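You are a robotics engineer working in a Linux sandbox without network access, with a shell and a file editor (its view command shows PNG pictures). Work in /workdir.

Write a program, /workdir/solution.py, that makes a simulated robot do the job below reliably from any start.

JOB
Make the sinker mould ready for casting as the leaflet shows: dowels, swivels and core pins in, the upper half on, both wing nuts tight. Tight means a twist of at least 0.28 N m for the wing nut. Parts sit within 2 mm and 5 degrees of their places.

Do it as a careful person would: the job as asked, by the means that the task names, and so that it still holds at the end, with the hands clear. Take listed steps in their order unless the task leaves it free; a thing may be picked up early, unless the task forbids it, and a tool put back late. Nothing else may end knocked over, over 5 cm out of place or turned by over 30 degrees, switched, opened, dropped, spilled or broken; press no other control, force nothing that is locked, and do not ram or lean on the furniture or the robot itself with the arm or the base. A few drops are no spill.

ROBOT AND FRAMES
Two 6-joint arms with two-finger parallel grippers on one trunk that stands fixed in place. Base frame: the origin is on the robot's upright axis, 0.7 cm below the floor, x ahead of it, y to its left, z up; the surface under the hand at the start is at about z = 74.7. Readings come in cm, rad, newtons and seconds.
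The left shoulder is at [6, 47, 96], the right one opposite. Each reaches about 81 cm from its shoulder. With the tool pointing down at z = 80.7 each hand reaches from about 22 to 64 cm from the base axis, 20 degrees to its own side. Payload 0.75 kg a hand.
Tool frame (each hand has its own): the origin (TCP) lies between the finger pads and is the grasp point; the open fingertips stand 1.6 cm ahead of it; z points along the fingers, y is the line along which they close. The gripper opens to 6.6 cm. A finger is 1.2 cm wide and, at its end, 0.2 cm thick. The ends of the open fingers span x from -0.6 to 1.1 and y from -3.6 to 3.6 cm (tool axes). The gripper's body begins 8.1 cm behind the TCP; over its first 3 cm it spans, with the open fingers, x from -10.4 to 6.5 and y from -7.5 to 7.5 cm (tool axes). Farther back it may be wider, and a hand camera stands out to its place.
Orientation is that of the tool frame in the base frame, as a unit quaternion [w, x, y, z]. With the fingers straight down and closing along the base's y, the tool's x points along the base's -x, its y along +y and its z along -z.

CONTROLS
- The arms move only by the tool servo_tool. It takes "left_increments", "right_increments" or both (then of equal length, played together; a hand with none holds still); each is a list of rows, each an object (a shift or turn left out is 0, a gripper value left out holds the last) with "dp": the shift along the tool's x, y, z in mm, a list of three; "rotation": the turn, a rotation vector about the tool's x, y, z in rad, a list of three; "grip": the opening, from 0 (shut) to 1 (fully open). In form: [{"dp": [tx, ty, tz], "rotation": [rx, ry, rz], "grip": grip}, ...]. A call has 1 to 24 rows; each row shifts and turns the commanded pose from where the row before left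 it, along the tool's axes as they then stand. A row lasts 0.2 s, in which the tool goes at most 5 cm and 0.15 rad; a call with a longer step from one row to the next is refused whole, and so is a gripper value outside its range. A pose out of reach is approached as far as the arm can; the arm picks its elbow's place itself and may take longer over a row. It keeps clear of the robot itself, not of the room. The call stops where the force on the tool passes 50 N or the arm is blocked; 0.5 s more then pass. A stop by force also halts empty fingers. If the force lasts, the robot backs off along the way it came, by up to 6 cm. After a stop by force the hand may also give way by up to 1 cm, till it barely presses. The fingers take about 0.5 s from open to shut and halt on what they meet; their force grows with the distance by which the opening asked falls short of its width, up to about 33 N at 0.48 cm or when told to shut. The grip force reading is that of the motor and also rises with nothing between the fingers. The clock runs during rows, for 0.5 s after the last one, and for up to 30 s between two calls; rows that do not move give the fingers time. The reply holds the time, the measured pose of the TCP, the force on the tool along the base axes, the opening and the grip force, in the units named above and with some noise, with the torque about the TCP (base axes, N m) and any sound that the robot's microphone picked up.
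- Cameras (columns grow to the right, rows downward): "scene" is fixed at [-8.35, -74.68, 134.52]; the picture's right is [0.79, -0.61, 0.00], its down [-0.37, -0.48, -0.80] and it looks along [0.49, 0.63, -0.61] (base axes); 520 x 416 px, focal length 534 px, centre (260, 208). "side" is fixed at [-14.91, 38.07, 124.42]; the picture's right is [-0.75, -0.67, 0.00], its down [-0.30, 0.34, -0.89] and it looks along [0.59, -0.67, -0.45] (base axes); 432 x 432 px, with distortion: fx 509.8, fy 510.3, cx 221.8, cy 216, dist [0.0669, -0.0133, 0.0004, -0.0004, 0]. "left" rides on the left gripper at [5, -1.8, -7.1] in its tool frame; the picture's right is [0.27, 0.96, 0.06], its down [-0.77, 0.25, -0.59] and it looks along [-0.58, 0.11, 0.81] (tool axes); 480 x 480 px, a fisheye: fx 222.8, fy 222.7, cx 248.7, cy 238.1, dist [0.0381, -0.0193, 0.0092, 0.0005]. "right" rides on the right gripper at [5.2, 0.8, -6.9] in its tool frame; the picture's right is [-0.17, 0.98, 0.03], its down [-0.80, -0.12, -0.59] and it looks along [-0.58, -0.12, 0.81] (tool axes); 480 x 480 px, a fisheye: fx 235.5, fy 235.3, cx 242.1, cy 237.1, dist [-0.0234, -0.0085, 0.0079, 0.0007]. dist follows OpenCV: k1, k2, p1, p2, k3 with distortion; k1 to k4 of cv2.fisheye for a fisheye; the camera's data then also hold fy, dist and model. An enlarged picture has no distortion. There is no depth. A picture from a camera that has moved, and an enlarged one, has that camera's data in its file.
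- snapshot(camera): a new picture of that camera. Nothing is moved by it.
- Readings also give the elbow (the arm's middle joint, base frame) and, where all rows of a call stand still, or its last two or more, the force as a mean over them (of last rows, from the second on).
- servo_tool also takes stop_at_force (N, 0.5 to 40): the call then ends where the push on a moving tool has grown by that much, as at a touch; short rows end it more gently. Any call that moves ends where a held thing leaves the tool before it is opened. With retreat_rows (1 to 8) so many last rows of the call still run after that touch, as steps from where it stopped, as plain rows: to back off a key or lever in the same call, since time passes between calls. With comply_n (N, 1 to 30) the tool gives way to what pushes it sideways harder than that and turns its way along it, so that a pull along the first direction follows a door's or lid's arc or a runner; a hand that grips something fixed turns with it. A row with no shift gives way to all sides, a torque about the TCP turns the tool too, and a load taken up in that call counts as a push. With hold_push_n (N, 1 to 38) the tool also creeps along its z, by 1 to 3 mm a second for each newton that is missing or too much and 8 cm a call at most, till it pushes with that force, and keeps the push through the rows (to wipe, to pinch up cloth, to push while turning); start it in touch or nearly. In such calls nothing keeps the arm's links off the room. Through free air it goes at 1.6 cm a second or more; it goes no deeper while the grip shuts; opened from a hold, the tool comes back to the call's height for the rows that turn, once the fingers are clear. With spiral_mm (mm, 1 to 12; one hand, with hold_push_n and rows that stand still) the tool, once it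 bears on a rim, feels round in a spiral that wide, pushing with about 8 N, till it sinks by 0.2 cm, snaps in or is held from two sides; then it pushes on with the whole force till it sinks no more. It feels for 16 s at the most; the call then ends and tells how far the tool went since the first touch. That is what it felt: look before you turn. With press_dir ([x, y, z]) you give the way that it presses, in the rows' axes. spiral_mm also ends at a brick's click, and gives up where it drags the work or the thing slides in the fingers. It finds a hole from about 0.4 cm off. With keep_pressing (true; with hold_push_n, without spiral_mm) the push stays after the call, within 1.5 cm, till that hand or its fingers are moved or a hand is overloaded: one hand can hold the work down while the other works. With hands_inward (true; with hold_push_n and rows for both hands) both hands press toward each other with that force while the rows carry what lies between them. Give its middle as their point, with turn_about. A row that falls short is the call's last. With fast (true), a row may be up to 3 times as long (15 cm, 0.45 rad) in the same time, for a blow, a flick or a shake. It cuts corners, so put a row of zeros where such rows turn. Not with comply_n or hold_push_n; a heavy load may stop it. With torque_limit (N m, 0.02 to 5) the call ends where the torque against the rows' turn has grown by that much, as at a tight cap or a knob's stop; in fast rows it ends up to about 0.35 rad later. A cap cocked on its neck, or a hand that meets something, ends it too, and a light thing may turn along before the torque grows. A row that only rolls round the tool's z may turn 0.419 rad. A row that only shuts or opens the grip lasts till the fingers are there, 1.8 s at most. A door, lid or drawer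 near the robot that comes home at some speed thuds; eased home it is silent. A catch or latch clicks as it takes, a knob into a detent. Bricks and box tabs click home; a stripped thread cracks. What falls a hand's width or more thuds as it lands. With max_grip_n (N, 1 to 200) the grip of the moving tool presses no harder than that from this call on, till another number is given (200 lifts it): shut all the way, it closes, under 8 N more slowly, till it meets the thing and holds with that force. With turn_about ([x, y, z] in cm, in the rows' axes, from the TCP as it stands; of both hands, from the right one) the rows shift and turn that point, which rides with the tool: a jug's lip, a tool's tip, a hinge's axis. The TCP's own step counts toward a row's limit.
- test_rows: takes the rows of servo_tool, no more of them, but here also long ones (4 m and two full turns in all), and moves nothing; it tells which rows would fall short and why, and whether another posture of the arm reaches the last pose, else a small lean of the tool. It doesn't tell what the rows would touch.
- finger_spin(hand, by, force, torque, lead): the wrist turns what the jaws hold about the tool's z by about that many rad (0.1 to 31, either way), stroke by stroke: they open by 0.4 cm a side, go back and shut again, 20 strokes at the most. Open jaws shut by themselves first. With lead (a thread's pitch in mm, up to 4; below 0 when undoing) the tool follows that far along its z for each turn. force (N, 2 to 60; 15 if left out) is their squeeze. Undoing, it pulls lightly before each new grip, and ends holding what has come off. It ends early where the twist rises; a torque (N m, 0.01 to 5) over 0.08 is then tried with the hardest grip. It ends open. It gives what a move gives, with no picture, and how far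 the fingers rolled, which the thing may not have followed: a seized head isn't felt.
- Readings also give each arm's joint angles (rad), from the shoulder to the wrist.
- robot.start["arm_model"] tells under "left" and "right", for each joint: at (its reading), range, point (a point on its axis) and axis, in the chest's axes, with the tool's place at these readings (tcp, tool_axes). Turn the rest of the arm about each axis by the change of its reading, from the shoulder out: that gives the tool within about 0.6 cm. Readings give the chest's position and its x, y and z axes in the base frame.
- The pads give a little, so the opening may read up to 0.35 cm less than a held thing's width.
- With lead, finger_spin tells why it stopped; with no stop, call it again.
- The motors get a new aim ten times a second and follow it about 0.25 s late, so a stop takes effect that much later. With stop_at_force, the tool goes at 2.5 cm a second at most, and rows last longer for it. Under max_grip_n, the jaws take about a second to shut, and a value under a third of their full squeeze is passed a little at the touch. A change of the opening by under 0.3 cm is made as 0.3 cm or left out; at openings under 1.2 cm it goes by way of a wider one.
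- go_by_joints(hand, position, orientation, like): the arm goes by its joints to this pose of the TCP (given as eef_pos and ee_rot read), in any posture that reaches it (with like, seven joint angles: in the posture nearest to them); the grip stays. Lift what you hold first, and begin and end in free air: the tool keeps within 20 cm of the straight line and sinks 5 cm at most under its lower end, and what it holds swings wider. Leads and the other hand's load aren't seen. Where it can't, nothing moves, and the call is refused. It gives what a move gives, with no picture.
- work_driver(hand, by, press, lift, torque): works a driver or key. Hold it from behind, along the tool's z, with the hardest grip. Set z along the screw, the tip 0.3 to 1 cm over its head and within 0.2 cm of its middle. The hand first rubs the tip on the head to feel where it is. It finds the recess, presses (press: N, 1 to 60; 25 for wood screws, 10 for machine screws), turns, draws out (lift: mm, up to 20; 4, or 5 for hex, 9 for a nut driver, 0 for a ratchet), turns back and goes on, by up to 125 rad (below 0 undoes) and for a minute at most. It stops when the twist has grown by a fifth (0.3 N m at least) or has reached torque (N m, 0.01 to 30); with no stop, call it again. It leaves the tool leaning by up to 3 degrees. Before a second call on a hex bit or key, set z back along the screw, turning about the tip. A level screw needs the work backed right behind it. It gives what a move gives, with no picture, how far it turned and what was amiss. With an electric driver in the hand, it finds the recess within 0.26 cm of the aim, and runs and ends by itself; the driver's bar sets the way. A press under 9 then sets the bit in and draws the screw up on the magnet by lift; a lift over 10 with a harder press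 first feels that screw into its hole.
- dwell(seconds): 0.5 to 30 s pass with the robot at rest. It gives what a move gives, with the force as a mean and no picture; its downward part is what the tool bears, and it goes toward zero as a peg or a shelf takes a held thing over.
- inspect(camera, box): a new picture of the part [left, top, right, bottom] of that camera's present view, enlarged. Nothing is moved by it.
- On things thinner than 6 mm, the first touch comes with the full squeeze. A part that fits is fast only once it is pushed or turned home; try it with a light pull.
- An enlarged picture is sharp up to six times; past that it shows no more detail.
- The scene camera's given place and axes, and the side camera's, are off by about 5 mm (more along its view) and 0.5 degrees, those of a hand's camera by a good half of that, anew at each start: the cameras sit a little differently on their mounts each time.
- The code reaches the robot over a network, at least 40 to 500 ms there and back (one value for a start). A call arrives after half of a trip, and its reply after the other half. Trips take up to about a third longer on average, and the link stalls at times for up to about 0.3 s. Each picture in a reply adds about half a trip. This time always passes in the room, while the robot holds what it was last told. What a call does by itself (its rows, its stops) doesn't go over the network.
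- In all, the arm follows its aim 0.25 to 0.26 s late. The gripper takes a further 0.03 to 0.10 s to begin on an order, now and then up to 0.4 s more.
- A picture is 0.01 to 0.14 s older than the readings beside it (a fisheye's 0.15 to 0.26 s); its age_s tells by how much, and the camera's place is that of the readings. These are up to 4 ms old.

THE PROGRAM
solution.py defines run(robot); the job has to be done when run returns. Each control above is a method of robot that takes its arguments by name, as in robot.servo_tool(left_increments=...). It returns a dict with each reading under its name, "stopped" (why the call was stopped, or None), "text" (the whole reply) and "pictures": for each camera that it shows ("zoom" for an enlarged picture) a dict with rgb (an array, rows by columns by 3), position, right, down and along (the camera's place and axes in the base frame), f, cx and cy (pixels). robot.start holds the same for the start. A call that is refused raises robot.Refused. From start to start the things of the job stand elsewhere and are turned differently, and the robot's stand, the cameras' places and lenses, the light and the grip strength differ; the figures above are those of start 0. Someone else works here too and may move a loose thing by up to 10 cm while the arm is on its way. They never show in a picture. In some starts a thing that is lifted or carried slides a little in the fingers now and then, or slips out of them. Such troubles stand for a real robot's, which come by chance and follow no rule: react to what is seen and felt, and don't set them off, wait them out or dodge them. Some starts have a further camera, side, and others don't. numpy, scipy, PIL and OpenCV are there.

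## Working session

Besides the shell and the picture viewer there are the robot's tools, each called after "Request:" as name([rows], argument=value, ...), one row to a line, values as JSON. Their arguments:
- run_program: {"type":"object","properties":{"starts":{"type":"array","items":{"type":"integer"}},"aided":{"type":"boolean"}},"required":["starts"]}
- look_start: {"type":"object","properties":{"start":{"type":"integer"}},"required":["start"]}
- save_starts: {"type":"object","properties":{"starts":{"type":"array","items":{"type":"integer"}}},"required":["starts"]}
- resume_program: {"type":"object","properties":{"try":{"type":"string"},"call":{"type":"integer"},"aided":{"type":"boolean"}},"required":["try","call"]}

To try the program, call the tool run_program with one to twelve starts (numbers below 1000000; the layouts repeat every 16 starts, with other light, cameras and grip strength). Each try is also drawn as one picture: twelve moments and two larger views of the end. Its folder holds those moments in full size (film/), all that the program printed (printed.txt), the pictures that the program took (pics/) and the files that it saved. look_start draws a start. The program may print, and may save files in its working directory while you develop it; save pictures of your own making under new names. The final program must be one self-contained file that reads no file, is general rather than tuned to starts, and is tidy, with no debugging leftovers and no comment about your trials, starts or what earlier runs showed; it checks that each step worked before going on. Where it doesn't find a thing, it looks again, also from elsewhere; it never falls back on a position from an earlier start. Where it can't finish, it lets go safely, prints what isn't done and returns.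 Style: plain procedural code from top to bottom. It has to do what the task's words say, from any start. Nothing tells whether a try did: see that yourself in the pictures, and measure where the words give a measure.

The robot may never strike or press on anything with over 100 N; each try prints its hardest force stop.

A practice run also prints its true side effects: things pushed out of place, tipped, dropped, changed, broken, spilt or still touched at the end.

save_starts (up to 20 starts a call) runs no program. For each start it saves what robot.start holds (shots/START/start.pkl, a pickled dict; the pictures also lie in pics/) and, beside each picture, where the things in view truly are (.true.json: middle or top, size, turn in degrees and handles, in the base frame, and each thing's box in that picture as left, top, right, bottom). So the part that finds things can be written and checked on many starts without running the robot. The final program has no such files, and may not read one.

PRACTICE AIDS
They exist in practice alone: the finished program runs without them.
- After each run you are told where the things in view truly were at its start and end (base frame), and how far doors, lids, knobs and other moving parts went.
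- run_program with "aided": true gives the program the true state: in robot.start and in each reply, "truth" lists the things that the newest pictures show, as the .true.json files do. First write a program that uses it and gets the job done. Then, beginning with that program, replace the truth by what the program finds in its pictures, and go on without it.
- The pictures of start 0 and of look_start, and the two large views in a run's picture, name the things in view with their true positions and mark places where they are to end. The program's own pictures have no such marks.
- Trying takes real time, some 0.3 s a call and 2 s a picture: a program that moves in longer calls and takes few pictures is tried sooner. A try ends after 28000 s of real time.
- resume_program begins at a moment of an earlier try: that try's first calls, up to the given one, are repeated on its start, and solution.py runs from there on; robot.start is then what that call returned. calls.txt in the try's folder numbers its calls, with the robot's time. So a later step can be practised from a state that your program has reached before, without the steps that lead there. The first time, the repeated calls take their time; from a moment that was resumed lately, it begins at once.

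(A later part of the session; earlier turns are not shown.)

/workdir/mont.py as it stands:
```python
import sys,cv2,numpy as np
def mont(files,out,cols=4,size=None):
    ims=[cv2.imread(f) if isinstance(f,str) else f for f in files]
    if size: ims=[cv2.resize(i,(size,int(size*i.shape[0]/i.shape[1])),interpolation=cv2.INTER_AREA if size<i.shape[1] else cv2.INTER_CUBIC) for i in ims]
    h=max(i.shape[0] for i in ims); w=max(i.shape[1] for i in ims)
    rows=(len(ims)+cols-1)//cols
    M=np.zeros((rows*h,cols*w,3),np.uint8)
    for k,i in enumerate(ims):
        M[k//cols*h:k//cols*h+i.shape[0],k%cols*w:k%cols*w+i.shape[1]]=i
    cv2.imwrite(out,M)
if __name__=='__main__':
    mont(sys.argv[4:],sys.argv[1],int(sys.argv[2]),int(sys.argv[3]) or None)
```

View /workdir/tmp/a.png

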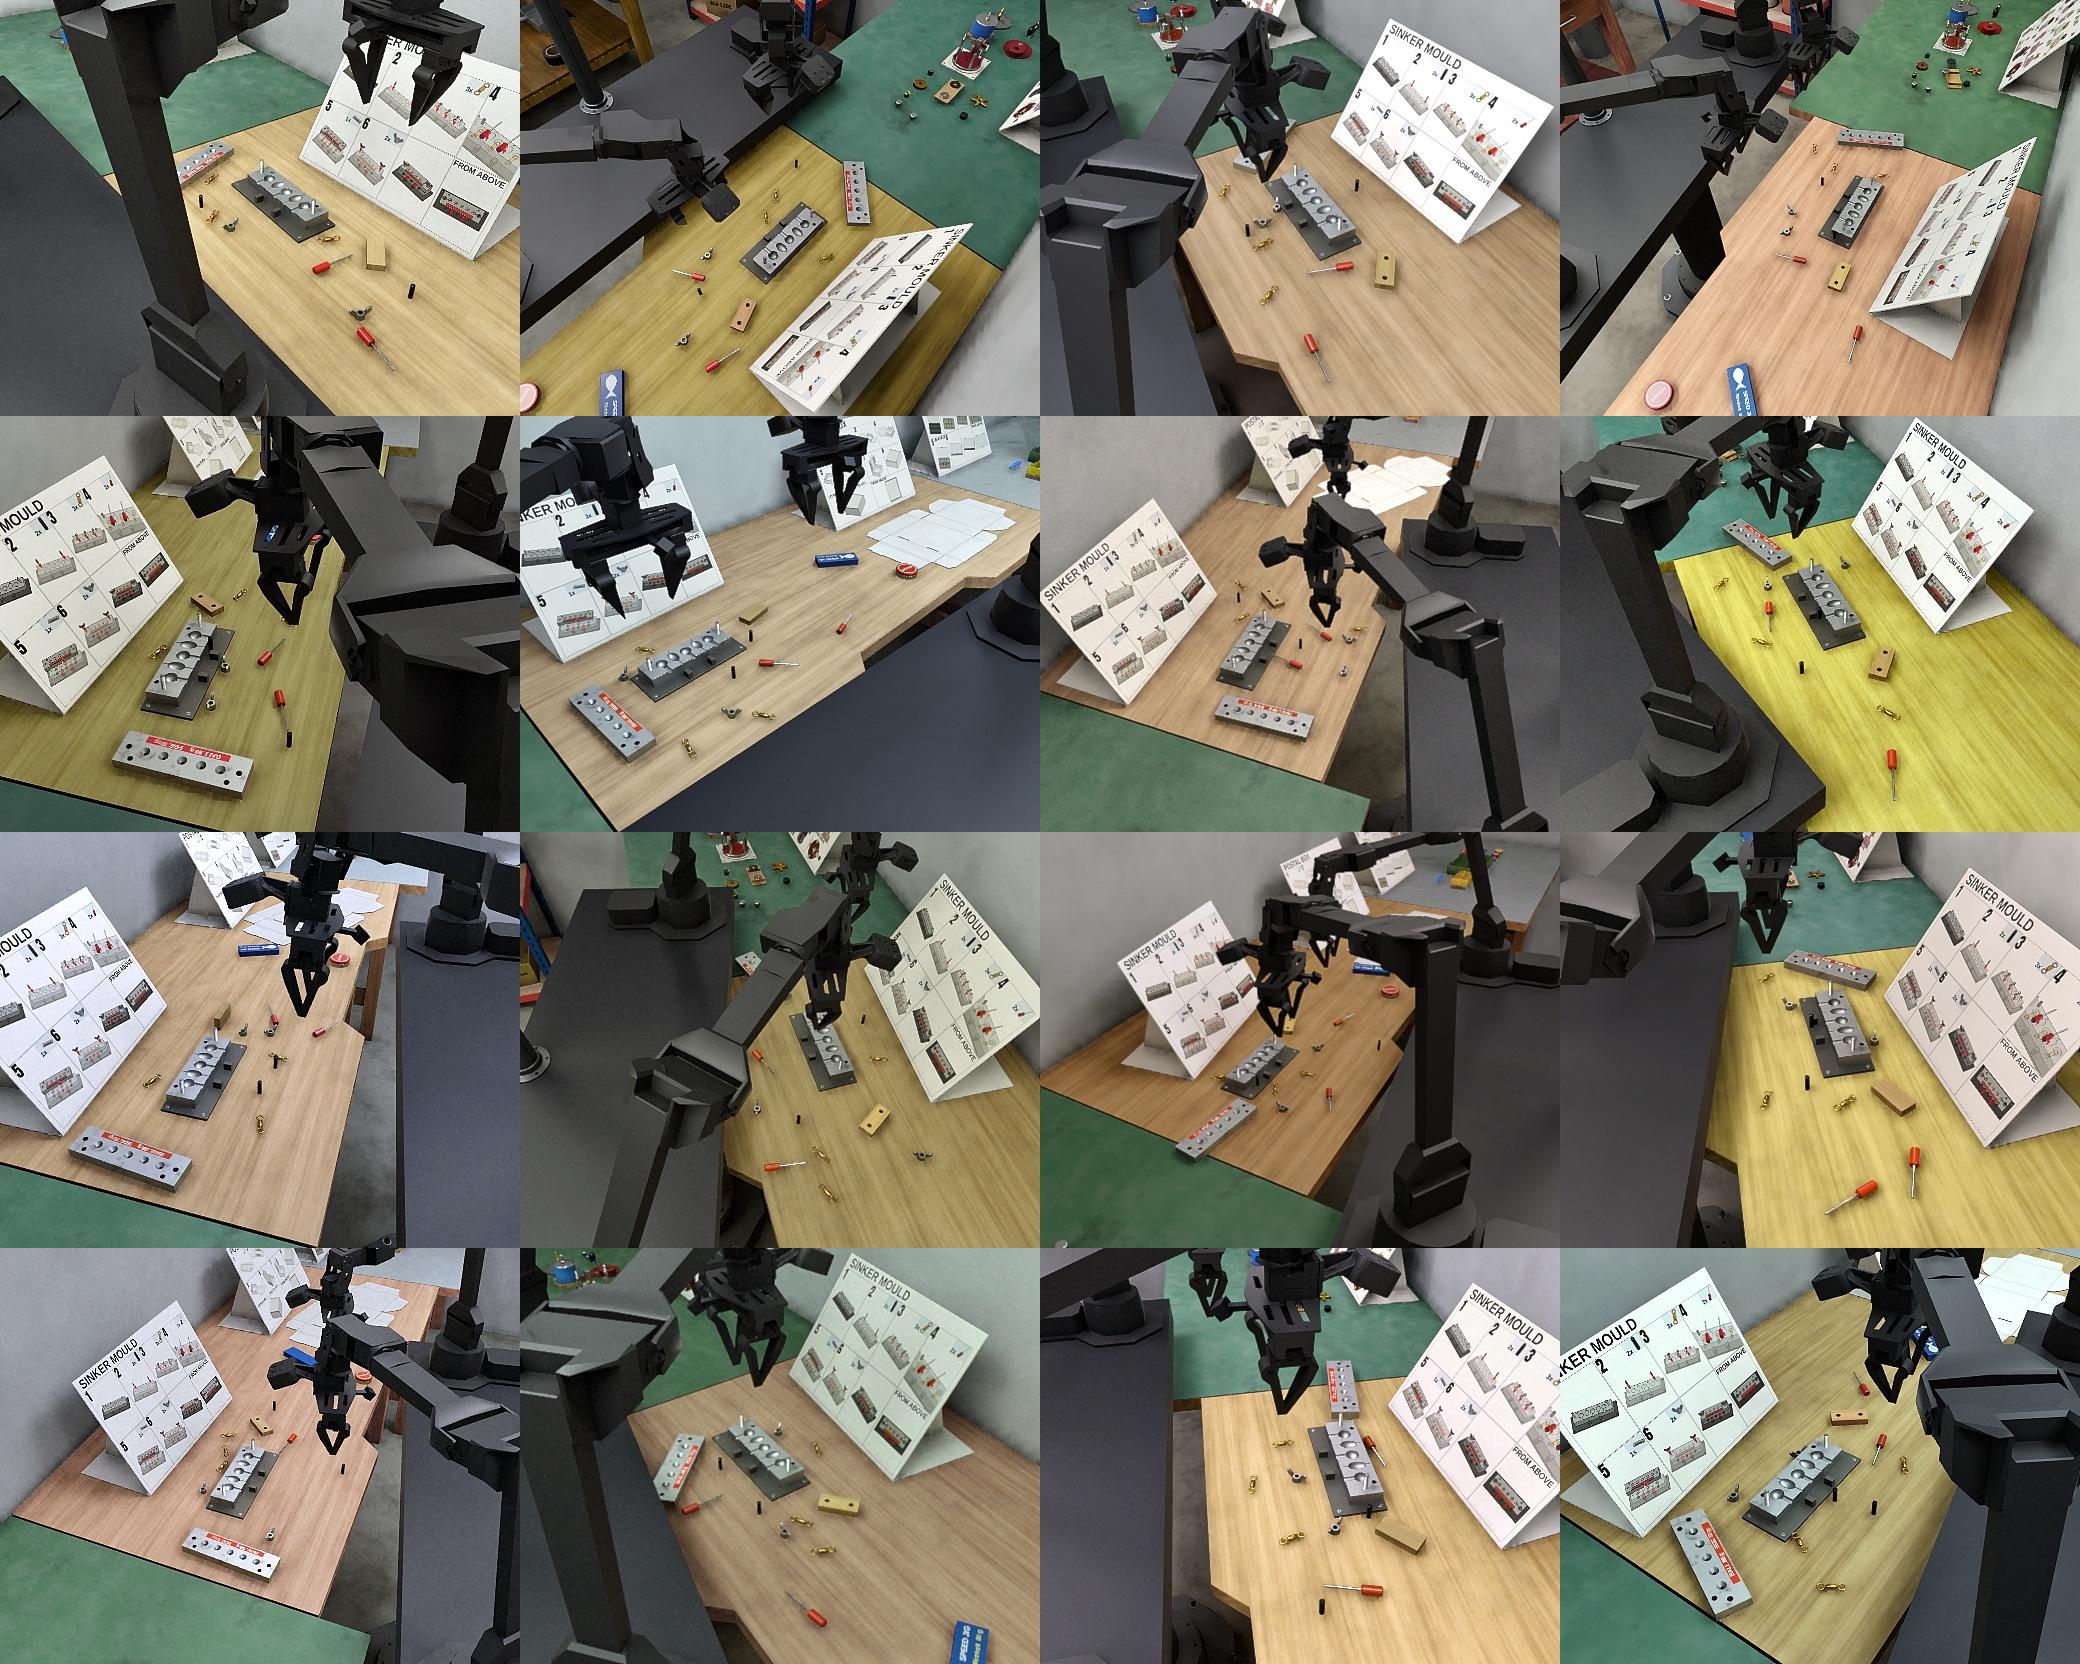

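View /workdir/tmp/b.png

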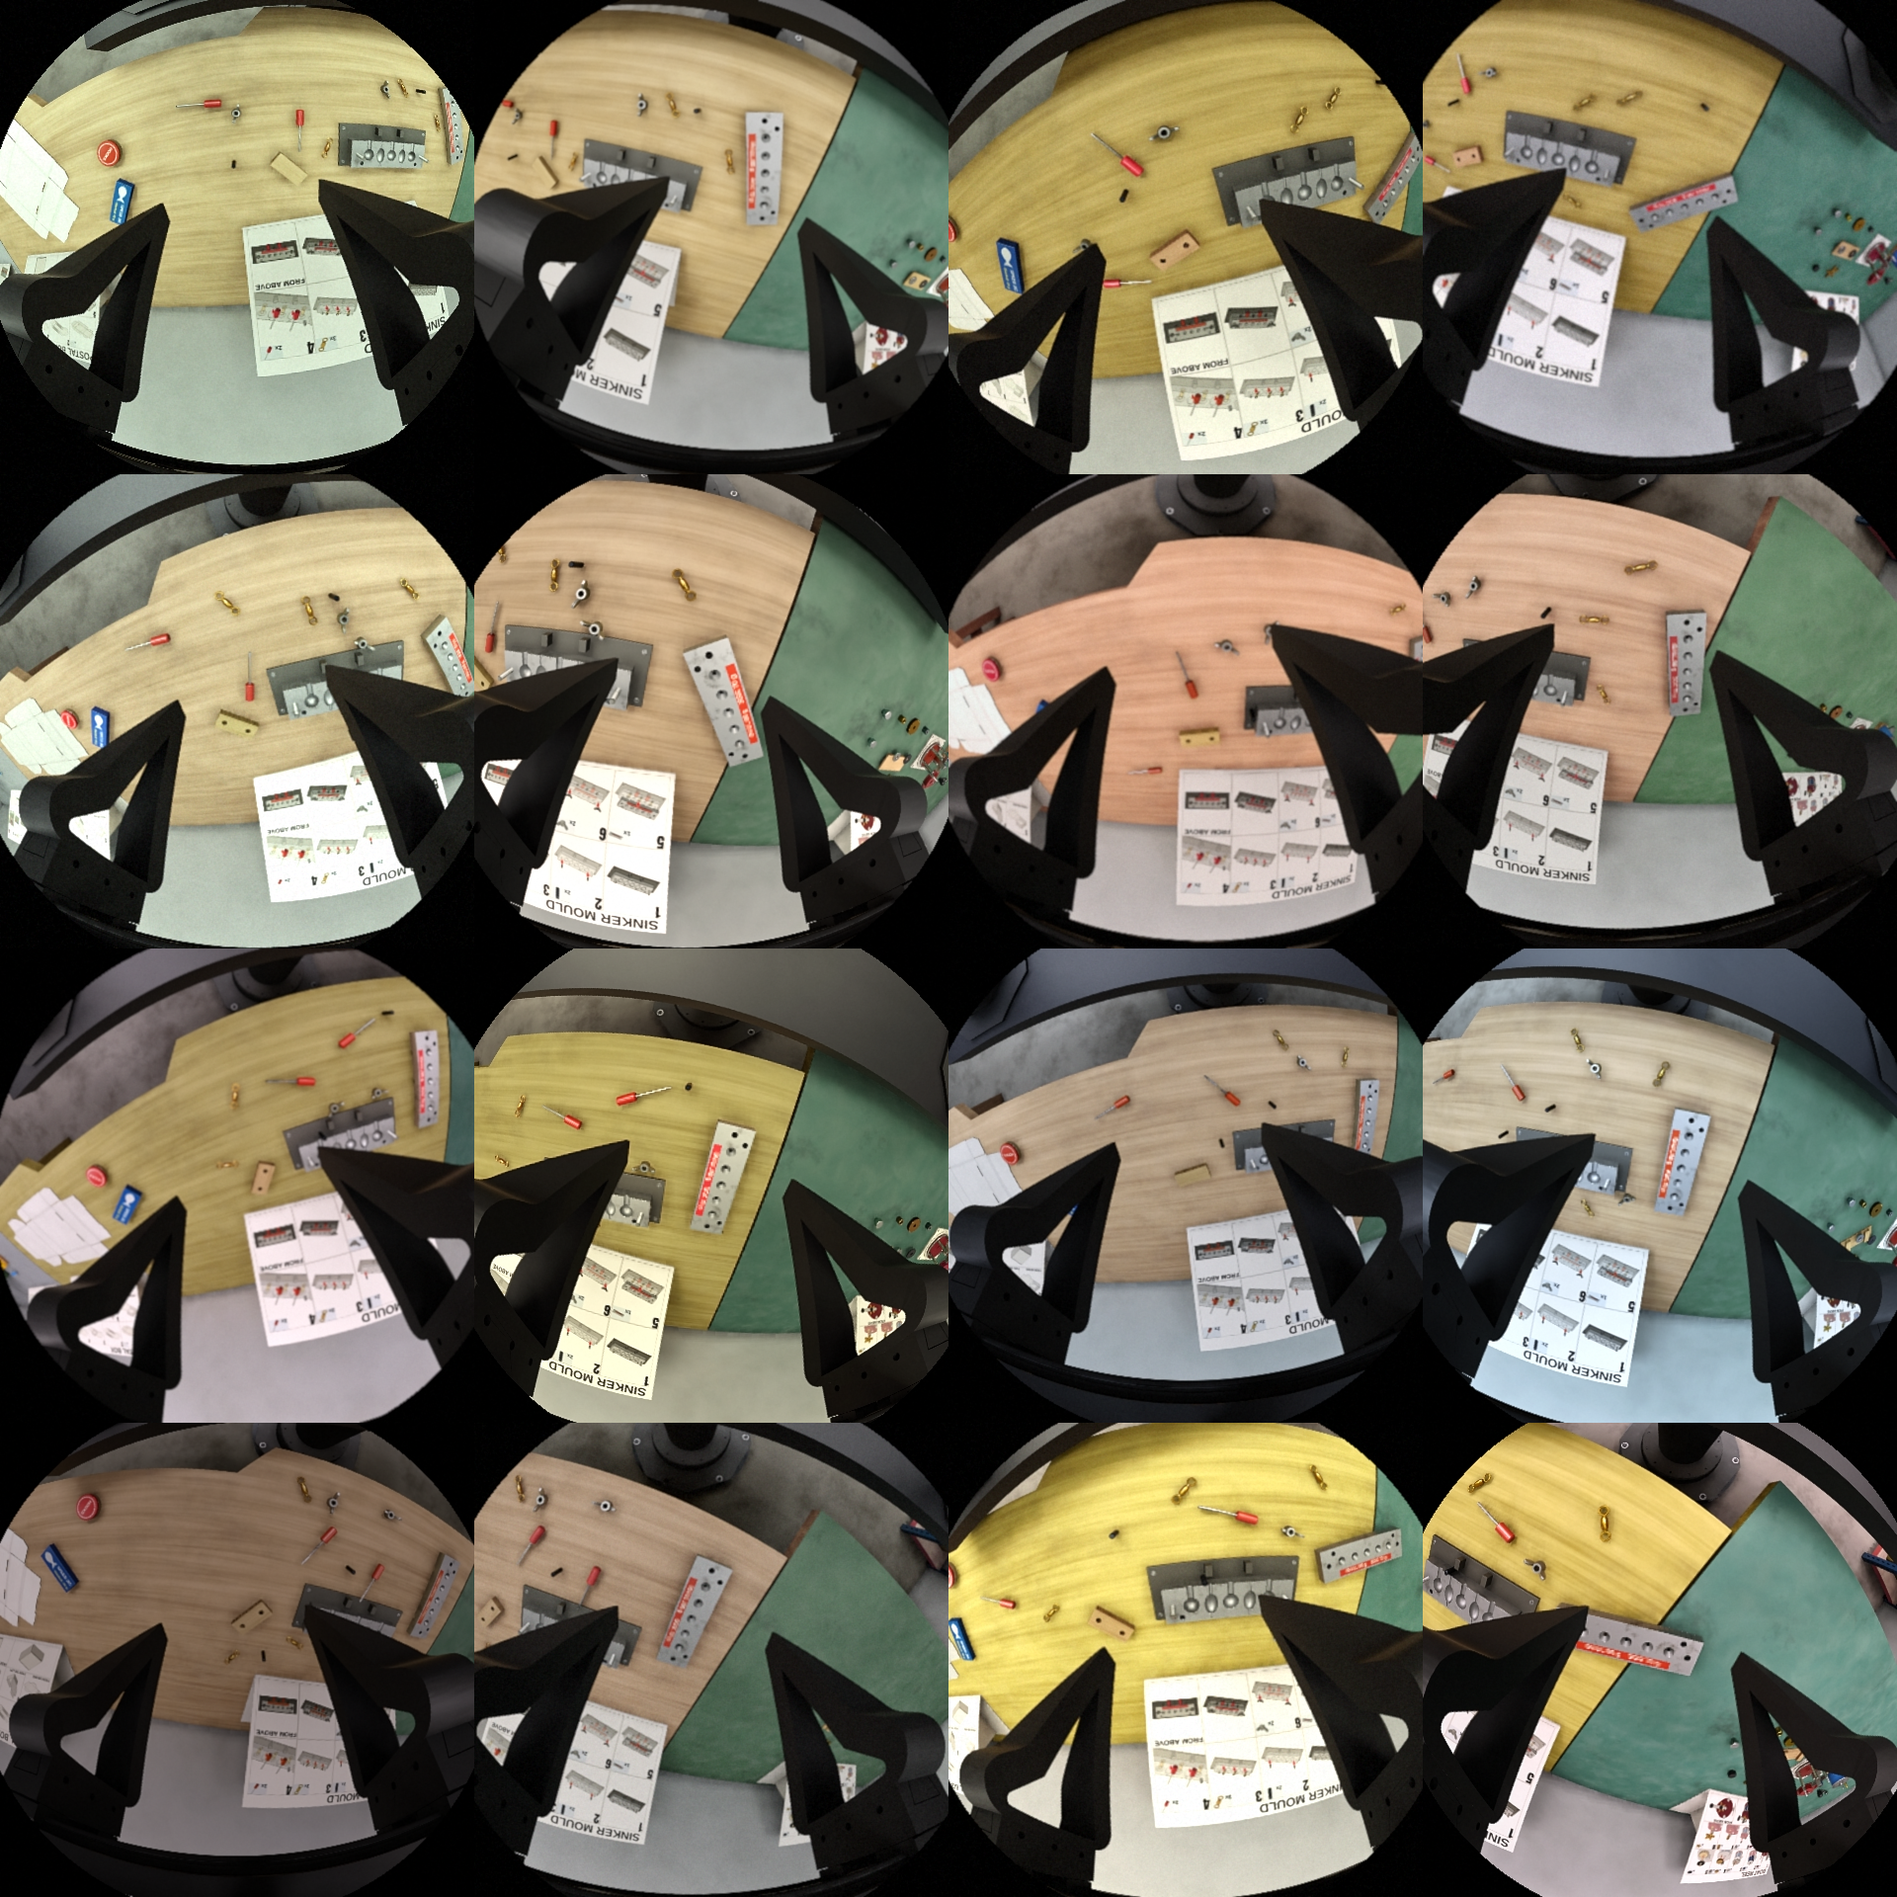

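```bash
cd /workdir && cat > solution.py <<'E'
import numpy as np, pickle, os
def run(robot):
    print(os.getcwd())
    s=robot.start
    print(s.get('truth'))
    out=[]
    for cam,box in [('scene',[300,10,520,250]),('scene',[320,30,400,110]),('scene',[370,60,450,140]),('scene',[420,85,510,175]),('scene',[295,90,375,180]),('scene',[360,140,460,235]),('scene',[215,160,325,270])]:
        r=robot.inspect(camera=cam,box=box)
        z=r['pictures']['zoom']
        print({k:(v if k!='rgb' else v.shape) for k,v in z.items()})
    print(r['text']); print(r.keys())
    r=robot.servo_tool(right_increments=[{'dp':[0,0,0]}])
    print(r['text']); print(r.keys(), r['pictures'].keys())
    r=robot.inspect(camera='right',box=[260,160,460,260])
    z=r['pictures']['zoom']
    print({k:(v if k!='rgb' else v.shape) for k,v in z.items()})
    print(r['text'])
    r=robot.inspect(camera='right',box=[260,160,340,240])
    z=r['pictures']['zoom']
    print({k:(v if k!='rgb' else v.shape) for k,v in z.items()})
    r=robot.snapshot(camera='right')
    print(r['text'], r.keys())
    print([a for a in dir(robot) if not a.startswith('_')])
E
```

```text
(no output)
```

Request:
run_program(starts=[2], aided=true)

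```text
start 2: the program ran to its end; ended at 6 s after 11 calls; force stops 0; side effects: none; picture: runs/002_start2/film.png
truly, at the start (base frame, cm): upper mould half middle [48.6, 26.4, 75.4], turned -140.0 degrees; black dowel pin middle [60.7, 3.3, 76.1], turned 48.0 degrees; black dowel pin middle [34.4, 0.8, 76.1], turned -138.0 degrees; brass swivel middle [34.1, 14.8, 74.9], turned 138.0 degrees; brass swivel middle [36.3, -2.9, 74.9], turned -79.0 degrees; brass swivel middle [32.8, -14.5, 74.9], turned -60.0 degrees; red core pin middle [35.3, -29.4, 75.2], turned 178.0 degrees; red core pin middle [45.3, -14.0, 75.2], turned 77.0 degrees; wing nut middle [42.5, 5.2, 75.5], turned -115.0 degrees; wing nut middle [38.2, 2.2, 75.5], turned 166.0 degrees; dowel block middle [54.6, -18.6, 75.2], turned -125.0 degrees; leaflet middle [77.2, 3.5, 87.7], turned -81.0 degrees
truly, at the end (base frame, cm): upper mould half middle [48.6, 26.4, 75.4], turned -140.0 degrees; black dowel pin middle [60.7, 3.3, 76.1], turned 48.0 degrees; black dowel pin middle [34.4, 0.8, 76.1], turned -138.0 degrees; brass swivel middle [34.1, 14.8, 74.9], turned 138.0 degrees; brass swivel middle [36.3, -2.9, 74.9], turned -79.0 degrees; brass swivel middle [32.8, -14.5, 74.9], turned -60.0 degrees; red core pin middle [35.3, -29.4, 75.2], turned 178.0 degrees; red core pin middle [45.3, -14.0, 75.2], turned 77.0 degrees; wing nut middle [42.5, 5.2, 75.5], turned -115.0 degrees; wing nut middle [38.2, 2.2, 75.5], turned 166.0 degrees; dowel block middle [54.6, -18.6, 75.2], turned -125.0 degrees; leaflet middle [77.2, 3.5, 87.7], turned -81.0 degrees
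2932,  0.6437, -0.7069]), 'f': 2151.5, 'cx': -396.8, 'cy': 297.8, 'age_s': 0.127, 'rgb': (416, 520, 3)}
{'position': array([ 16.8 , -64.04, 148.4 ]), 'right': array([ 0.91  , -0.4146,  0.    ]), 'down': array([-0.293 , -0.6433, -0.7073]), 'along': array([ 0.2932,  0.6437, -0.7069]), 'f': 1858.1, 'cx': 222.2, 'cy': 181.5, 'age_s': 0.065, 'rgb': (416, 520, 3)}
3.78 times; it has an f, cx and cy of its own
dict_keys(['stopped', 'text', '3.78 times; it has an f, cx and cy of its own', 'truth', 'pictures'])
time_s: 4.1
left_eef_pos: [38.18, 16.58, 97.92]
left_ee_rot: [-0.007, 0.002, 1.0, 0.005]
left_wrist_force: [-0.9, 0.8, -0.7]
left_mean force: [-0.63, 0.96, -0.31]
left_moment: [-0.02, -0.02, -0.04]
left_finger_gap: 6.59
left_gripper_force: 0.0
left_joint angles: [0.757, 0.316, 0.0, 1.414, 0.002, 1.429, 0.752]
left_elbow: [16.9, 36.71, 122.71]
right_eef_pos: [33.73, -10.29, 102.7]
right_ee_rot: [-0.004, -0.002, 1.0, -0.007]
right_wrist_force: [-1.2, -2.2, -1.9]
right_mean force: [-1.4, -2.12, -1.13]
right_moment: [0.11, -0.03, 0.03]
right_finger_gap: 6.59
right_gripper_force: 0.1
right_joint angles: [0.925, 0.368, 0.0, 1.175, -0.002, 1.614, 0.92]
right_elbow: [15.78, -33.9, 121.81]
right joints allow a turn about the tool's z of: [2.094, -3.84]
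chest position: [0.0, -0.01, 95.99]
chest axes: [[1.0, 0.0, 0.0], [0.0, 1.0, 0.0], [0.0, 0.0, 1.0]]
dict_keys(['stopped', 'text', 'time_s', 'left_eef_pos', 'left_ee_rot', 'left_wrist_force', 'left_mean force', 'left_moment', 'left_finger_gap', 'left_gripper_force', 'left_joint angles', 'left_elbow', 'right_eef_pos', 'right_ee_rot', 'right_wrist_force', 'right_mean force', 'right_moment', 'right_finger_gap', 'right_gripper_force', 'right_joint angles', 'right_elbow', "right joints allow a turn about the tool's z of", 'chest position', 'chest axes', 'truth', 'pictures']) dict_keys([])
{'position': array([ 28.21,  -8.69, 110.07]), 'right': array([ 0.2767,  0.9583, -0.07  ]), 'down': array([ 0.8092, -0.1931,  0.555 ]), 'along': array([ 0.5183, -0.2103, -0.8289]), 'f': 354.4, 'cx': -34.2, 'cy': 311.3, 'age_s': 0.221, 'rgb': (480, 480, 3)}
1.50 times; it has an f, cx and cy of its own
{'position': array([ 28.21,  -8.69, 110.07]), 'right': array([ 0.2767,  0.9583, -0.07  ]), 'down': array([ 0.8092, -0.1931,  0.555 ]), 'along': array([ 0.5184, -0.2103, -0.8289]), 'f': 1240.0, 'cx': -119.2, 'cy': 475.5, 'age_s': 0.216, 'rgb': (480, 480, 3)}
taken dict_keys(['stopped', 'text', 'taken', 'truth', 'pictures'])
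['Refused', 'start']
```

```bash
cd /workdir; ls runs runs/002_start2 runs/002_start2/pics; cat runs/002_start2/calls.txt; head -c 1500 runs/002_start2/printed.txt; cd runs/002_start2/pics; python3 /workdir/mont.py /workdir/tmp/a.png 3 0 $(ls *zoom*.png)
```

```text
runs:
002_start2

runs/002_start2:
calls.txt
film
film.png
pics
printed.txt
solution.py

runs/002_start2/pics:
000_left.json
000_left.png
000_right.json
000_right.png
000_scene.json
000_scene.png
000_side.json
000_side.png
001_zoom.json
001_zoom.png
002_zoom.json
002_zoom.png
003_zoom.json
003_zoom.png
004_zoom.json
004_zoom.png
005_zoom.json
005_zoom.png
006_zoom.json
006_zoom.png
007_zoom.json
007_zoom.png
009_zoom.json
009_zoom.png
010_zoom.json
010_zoom.png
011_right.json
011_right.png
1 0.2 s inspect
2 0.6 s inspect
3 1.1 s inspect
4 1.6 s inspect
5 2.0 s inspect
6 2.5 s inspect
7 3.0 s inspect
8 4.1 s servo_tool
9 4.4 s inspect
10 4.9 s inspect
11 5.4 s snapshot
/workdir/runs/002_start2
[{'name': 'upper mould half', 'centre': [48.6, 26.4, 75.4], 'size': [20.9, 6.0, 1.9], 'yaw': -140.0, 'tilt': 0, 'foot_top_z': [74.5, 76.4]}, {'name': 'black dowel pin', 'centre': [60.7, 3.3, 76.1], 'size': [0.9, 0.9, 3.2], 'yaw': 48.0, 'tilt': 0, 'foot_top_z': [74.5, 77.7]}, {'name': 'black dowel pin', 'centre': [34.4, 0.8, 76.1], 'size': [0.9, 0.9, 3.2], 'yaw': -138.0, 'tilt': 0, 'foot_top_z': [74.5, 77.7]}, {'name': 'brass swivel', 'centre': [34.1, 14.8, 74.9], 'size': [1.4, 4.7, 0.9], 'yaw': 138.0, 'tilt': 0, 'foot_top_z': [74.5, 75.4]}, {'name': 'brass swivel', 'centre': [36.3, -2.9, 74.9], 'size': [1.4, 4.7, 0.9], 'yaw': -79.0, 'tilt': 0, 'foot_top_z': [74.5, 75.4]}, {'name': 'brass swivel', 'centre': [32.8, -14.5, 74.9], 'size': [1.4, 4.7, 0.9], 'yaw': -60.0, 'tilt': 0, 'foot_top_z': [74.5, 75.4]}, {'name': 'red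 core pin', 'centre': [35.3, -29.4, 75.2], 'size': [1.5, 8.8, 1.5], 'yaw': 178.0, 'tilt': 0, 'foot_top_z': [74.5, 75.9]}, {'name': 'red core pin', 'centre': [45.3, -14.0, 75.2], 'size': [1.5, 8.8, 1.5], 'yaw': 77.0, 'tilt': 0, 'foot_top_z': [74.5, 75.9]}, {'name': 'wing nut', 'centre': [42.5, 5.2, 75.5], 'size': [4.0, 1.8, 2.1], 'yaw': -115.0, 'tilt': 0, 'foot_top_z': [74.5, 76.6]}, {'name': 'wing nut', 'centre': [38.2, 2.2, 75.5], 'size': [4.0, 1.8, 2.1], 'yaw': 166.0, 'tilt': 0, 'foot_top_z': [74.5, 76.6]}, {'name': 'dowel block', 'centre': [54.6, -18.6, 75.2], 'size': [7.7, 3.4, 1.5], 'yaw': -125.0, 'tilt': 0, 'foot_top_z': [74.5, 76.0
```

View /workdir/tmp/a.png

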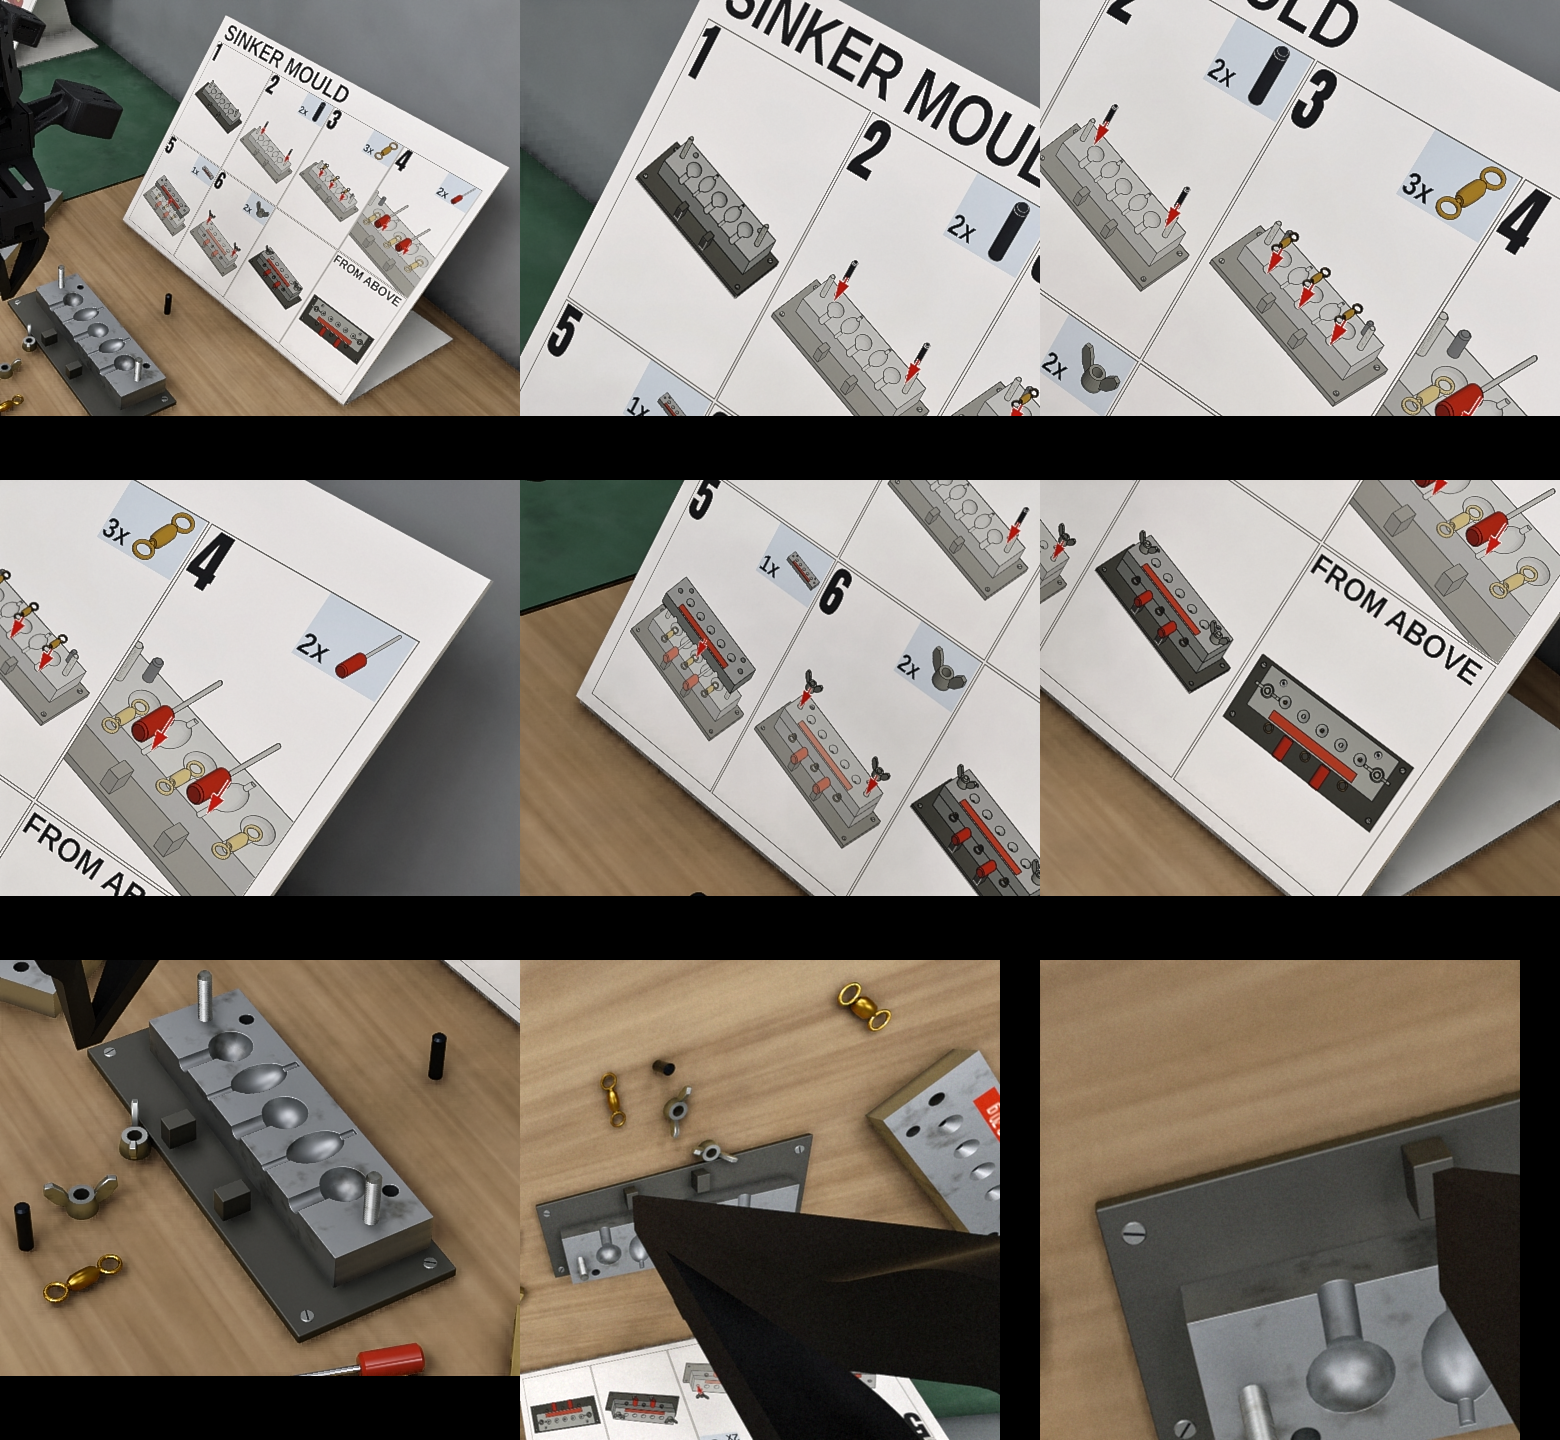

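Request:
save_starts(starts=[16,17,18,19,20,21,22,23,24,25,26,27,28,29,30,31])

```text
shots/16: start.pkl, pics/000_scene.true.json, pics/000_right.true.json, pics/000_left.true.json, pics/000_side.true.json
shots/17: start.pkl, pics/000_scene.true.json, pics/000_right.true.json, pics/000_left.true.json, pics/000_side.true.json
shots/18: start.pkl, pics/000_scene.true.json, pics/000_right.true.json, pics/000_left.true.json, pics/000_side.true.json
shots/19: start.pkl, pics/000_scene.true.json, pics/000_right.true.json, pics/000_left.true.json, pics/000_side.true.json
shots/20: start.pkl, pics/000_scene.true.json, pics/000_right.true.json, pics/000_left.true.json, pics/000_side.true.json
shots/21: start.pkl, pics/000_scene.true.json, pics/000_right.true.json, pics/000_left.true.json, pics/000_side.true.json
shots/22: start.pkl, pics/000_scene.true.json, pics/000_right.true.json, pics/000_left.true.json, pics/000_side.true.json
shots/23: start.pkl, pics/000_scene.true.json, pics/000_right.true.json, pics/000_left.true.json, pics/000_side.true.json
shots/24: start.pkl, pics/000_scene.true.json, pics/000_right.true.json, pics/000_left.true.json, pics/000_side.true.json
shots/25: start.pkl, pics/000_scene.true.json, pics/000_right.true.json, pics/000_left.true.json, pics/000_side.true.json
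shots/26: start.pkl, pics/000_scene.true.json, pics/000_right.true.json, pics/000_left.true.json, pics/000_side.true.json
shots/27: start.pkl, pics/000_scene.true.json, pics/000_right.true.json, pics/000_left.true.json, pics/000_side.true.json
shots/28: start.pkl, pics/000_scene.true.json, pics/000_right.true.json, pics/000_left.true.json, pics/000_side.true.json
shots/29: start.pkl, pics/000_scene.true.json, pics/000_right.true.json, pics/000_left.true.json, pics/000_side.true.json
shots/30: start.pkl, pics/000_scene.true.json, pics/000_right.true.json, pics/000_left.true.json, pics/000_side.true.json
shots/31: start.pkl, pics/000_scene.true.json, pics/000_right.true.json, pics/000_left.true.json, pics/000_side.true.json
```

```bash
cd /workdir && python3 -c "
import json,glob,pickle,numpy as np
from scipy.spatial.transform import Rotation as Ro
np.set_printoptions(precision=2,suppress=True,linewidth=200)
for s in list(range(0,32)):
    d=pickle.load(open(f'shots/{s}/start.pkl','rb'))
    o=[]
    for h in ('left','right'):
        P=np.array(d['arm_model'][h]['point']); q=d[h+'_ee_rot']; R=Ro.from_quat(q[1:]+q[:1]).as_matrix()
        c=d['pictures'][h]
        o+= [R.T@(c['position']-d[h+'_eef_pos']),c['f'],c.get('model')]
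    print(s,P[1],round(np.linalg.norm(P[3]-P[1]),1),round(np.linalg.norm(P[5]-P[3]),1),d['chest position'][2],*o,len(d['pictures']),d['pictures']['scene'].get('model'))
for s in (3,19,8,24):
    seen={}
    for f in glob.glob(f'shots/{s}/pics/*.true.json'):
        for t in json.load(open(f))['things']:
            seen[(t['name'],tuple(t.get('centre',t.get('top',[]))))]=t
    print(s,[(k[0][:7],k[1],seen[k]['size'][1],seen[k]['yaw'],seen[k]['tilt']) for k in sorted(seen)])
"
```

```text
0 [  6. -47.   0.] 30.6 30.0 96.01 [ 4.88 -1.91 -7.27] 222.8 fisheye [ 5.19  0.81 -6.74] 235.5 fisheye 4 None
1 [  6. -47.   0.] 30.6 30.0 96.01 [ 5.4  -1.47 -7.51] 253.1 fisheye [ 5.21  1.43 -6.98] 242.1 fisheye 4 None
2 [  6. -47.   0.] 30.6 30.0 95.99 [ 4.71 -1.52 -7.21] 242.8 fisheye [ 5.58  1.5  -7.37] 236.3 fisheye 4 None
3 [  6. -47.   0.] 30.6 30.0 96.02 [ 4.68 -0.91 -7.24] 243.9 fisheye [ 4.51  1.3  -6.9 ] 245.8 fisheye 4 None
4 [  6. -47.   0.] 30.6 30.0 96.02 [ 5.22 -1.41 -7.55] 262.6 fisheye [ 5.16  1.47 -7.31] 225.5 fisheye 4 None
5 [  6. -47.   0.] 30.6 30.0 96.01 [ 4.38 -1.88 -7.14] 247.5 fisheye [ 5.03  1.01 -7.04] 238.2 fisheye 4 None
6 [  6. -47.   0.] 30.6 30.0 96.0 [ 5.54 -1.03 -7.58] 240.7 fisheye [ 5.49  0.95 -6.94] 235.0 fisheye 4 None
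7 [  6. -47.   0.] 30.6 30.0 96.01 [ 4.77 -1.87 -7.45] 243.8 fisheye [ 5.2   1.39 -6.76] 244.6 fisheye 4 None
8 [  6. -47.   0.] 30.6 30.0 96.02 [ 5.14 -1.84 -7.04] 258.4 fisheye [ 4.83  1.79 -7.13] 242.5 fisheye 4 None
9 [  6. -47.   0.] 30.6 30.0 96.0 [ 4.88 -1.38 -7.05] 251.6 fisheye [ 4.86  0.96 -6.79] 233.3 fisheye 4 None
10 [  6. -47.   0.] 30.6 30.0 96.0 [ 4.92 -1.72 -7.24] 253.4 fisheye [ 5.61  1.57 -7.19] 242.7 fisheye 4 None
11 [  6. -47.   0.] 30.6 30.0 96.01 [ 4.83 -1.5  -7.51] 253.2 fisheye [ 4.72  1.84 -7.18] 261.5 fisheye 4 None
12 [  6. -47.   0.] 30.6 30.0 96.0 [ 5.26 -1.13 -7.02] 240.7 fisheye [ 4.83  1.46 -7.24] 232.9 fisheye 4 None
13 [  6. -47.   0.] 30.6 30.0 95.99 [ 4.9  -1.48 -7.22] 255.7 fisheye [ 4.75  0.94 -7.03] 234.8 fisheye 4 None
14 [  6. -47.   0.] 30.6 30.0 96.0 [ 5.17 -1.93 -7.07] 247.3 fisheye [ 5.18  2.04 -7.18] 258.8 fisheye 4 None
15 [  6. -47.   0.] 30.6 30.0 95.99 [ 4.36 -1.62 -7.03] 253.2 fisheye [ 5.56  1.23 -7.27] 226.6 fisheye 4 None
16 [  6. -47.   0.] 30.6 30.0 95.99 [ 5.3  -1.69 -7.57] 252.7 fisheye [ 5.03  0.71 -6.81] 241.3 fisheye 4 None
17 [  6. -47.   0.] 30.6 30.0 96.01 [ 5.25 -1.63 -7.43] 234.5 fisheye [ 4.38  1.58 -6.86] 253.4 fisheye 4 None
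18 [  6. -47.   0.] 30.6 30.0 96.01 [ 5.23 -1.63 -7.43] 253.5 fisheye [ 4.64  1.59 -6.97] 246.6 fisheye 4 None
19 [  6. -47.   0.] 30.6 30.0 96.0 [ 5.59 -1.62 -7.58] 244.0 fisheye [ 5.54  1.14 -7.29] 232.9 fisheye 4 None
20 [  6. -47.   0.] 30.6 30.0 96.01 [ 5.21 -1.16 -6.98] 242.3 fisheye [ 4.59  1.79 -7.21] 219.0 fisheye 4 None
21 [  6. -47.   0.] 30.6 30.0 96.01 [ 4.69 -1.63 -7.15] 233.2 fisheye [ 5.37  0.99 -7.06] 248.4 fisheye 4 None
22 [  6. -47.   0.] 30.6 30.0 95.99 [ 5.34 -1.2  -7.08] 245.5 fisheye [ 5.23  1.67 -7.1 ] 246.7 fisheye 4 None
23 [  6. -47.   0.] 30.6 30.0 95.99 [ 5.31 -1.21 -7.52] 261.0 fisheye [ 5.23  1.16 -7.35] 259.6 fisheye 4 None
24 [  6. -47.   0.] 30.6 30.0 95.99 [ 4.42 -1.56 -7.05] 235.3 fisheye [ 5.58  0.95 -7.27] 249.5 fisheye 4 None
25 [  6. -47.   0.] 30.6 30.0 96.0 [ 5.22 -1.16 -7.48] 248.5 fisheye [ 5.13  1.16 -7.01] 251.7 fisheye 4 None
26 [  6. -47.   0.] 30.6 30.0 96.01 [ 5.32 -0.93 -7.43] 244.1 fisheye [ 4.48  1.41 -6.85] 241.4 fisheye 4 None
27 [  6. -47.   0.] 30.6 30.0 95.99 [ 4.84 -1.73 -7.34] 234.7 fisheye [ 4.58  1.26 -6.76] 254.5 fisheye 4 None
28 [  6. -47.   0.] 30.6 30.0 96.0 [ 5.68 -1.29 -7.51] 236.7 fisheye [ 4.54  1.26 -6.82] 248.6 fisheye 4 None
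29 [  6. -47.   0.] 30.6 30.0 96.0 [ 5.2  -1.87 -7.6 ] 228.9 fisheye [ 5.12  1.62 -6.73] 240.4 fisheye 4 None
30 [  6. -47.   0.] 30.6 30.0 96.01 [ 5.65 -1.09 -7.38] 231.0 fisheye [ 5.31  0.98 -7.07] 238.9 fisheye 4 None
31 [  6. -47.   0.] 30.6 30.0 96.01 [ 4.62 -0.83 -7.01] 240.3 fisheye [ 5.05  1.51 -7.01] 237.9 fisheye 4 None
3 [('black d', (44.9, 7.4, 75.1), 0.8, -118.0, 0), ('black d', (54.2, -8.2, 75.6), 0.8, -140.0, 0), ('brass s', (37.8, 19.4, 74.0), 4.3, -158.0, 0), ('brass s', (46.0, 14.1, 74.0), 4.3, 4.0, 0), ('brass s', (59.4, 16.4, 74.0), 4.3, 116.0, 0), ('dowel b', (58.9, -17.6, 74.3), 3.1, -92.0, 0), ('red cor', (46.0, -17.4, 74.3), 8.1, 97.0, 0), ('red cor', (67.1, -31.4, 74.3), 8.1, -178.0, 0), ('upper m', (52.2, 28.9, 74.5), 5.5, 14.0, 0), ('wing nu', (40.9, -4.4, 74.6), 1.7, 148.0, 0), ('wing nu', (42.4, -10.8, 74.6), 1.7, 57.0, 0)]
19 [('black d', (44.9, 7.4, 75.1), 0.8, -118.0, 0), ('black d', (54.2, -8.2, 75.6), 0.8, -140.0, 0), ('brass s', (37.8, 19.4, 74.0), 4.3, -158.0, 0), ('brass s', (46.0, 14.1, 74.0), 4.3, 4.0, 0), ('brass s', (59.4, 16.4, 74.0), 4.3, 116.0, 0), ('dowel b', (58.9, -17.6, 74.3), 3.1, -92.0, 0), ('red cor', (46.0, -17.4, 74.3), 8.1, 97.0, 0), ('red cor', (67.1, -31.4, 74.3), 8.1, -178.0, 0), ('upper m', (52.2, 28.9, 74.5), 5.5, 14.0, 0), ('wing nu', (40.9, -4.4, 74.6), 1.7, 148.0, 0), ('wing nu', (42.4, -10.8, 74.6), 1.7, 57.0, 0)]
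8 [('black d', (39.8, -5.0, 74.7), 0.8, -135.0, 0), ('black d', (41.2, 2.8, 74.7), 0.8, -54.0, 0), ('brass s', (39.4, 10.8, 73.7), 4.2, 14.0, 0), ('brass s', (39.8, -8.1, 73.7), 4.2, 73.0, 0), ('brass s', (61.2, 4.2, 73.7), 4.2, 158.0, 0), ('dowel b', (54.1, -18.5, 74.8), 3.1, -94.0, 90), ('red cor', (31.5, -20.1, 73.9), 8.0, 144.0, 0), ('red cor', (44.0, -23.0, 73.9), 8.0, -157.0, 0), ('red hoo', (31.7, -52.7, 74.1), 5.4, -96.0, 0), ('upper m', (57.2, 22.7, 74.1), 5.4, -10.0, 0), ('wing nu', (42.9, -15.9, 74.2), 1.6, 55.0, 0), ('wing nu', (48.6, -14.8, 74.2), 1.6, 76.0, 0)]
24 [('black d', (39.8, -5.0, 74.7), 0.8, -135.0, 0), ('black d', (41.2, 2.8, 74.7), 0.8, -54.0, 0), ('brass s', (39.4, 10.8, 73.7), 4.2, 14.0, 0), ('brass s', (39.8, -8.1, 73.7), 4.2, 73.0, 0), ('brass s', (61.2, 4.2, 73.7), 4.2, 158.0, 0), ('dowel b', (54.1, -18.5, 74.8), 3.1, -94.0, 90), ('red cor', (31.5, -20.1, 73.9), 8.0, 144.0, 0), ('red cor', (44.0, -23.0, 73.9), 8.0, -157.0, 0), ('upper m', (57.2, 22.7, 74.1), 5.4, -10.0, 0), ('wing nu', (42.9, -15.9, 74.2), 1.6, 55.0, 0), ('wing nu', (48.6, -14.8, 74.2), 1.6, 76.0, 0)]
```

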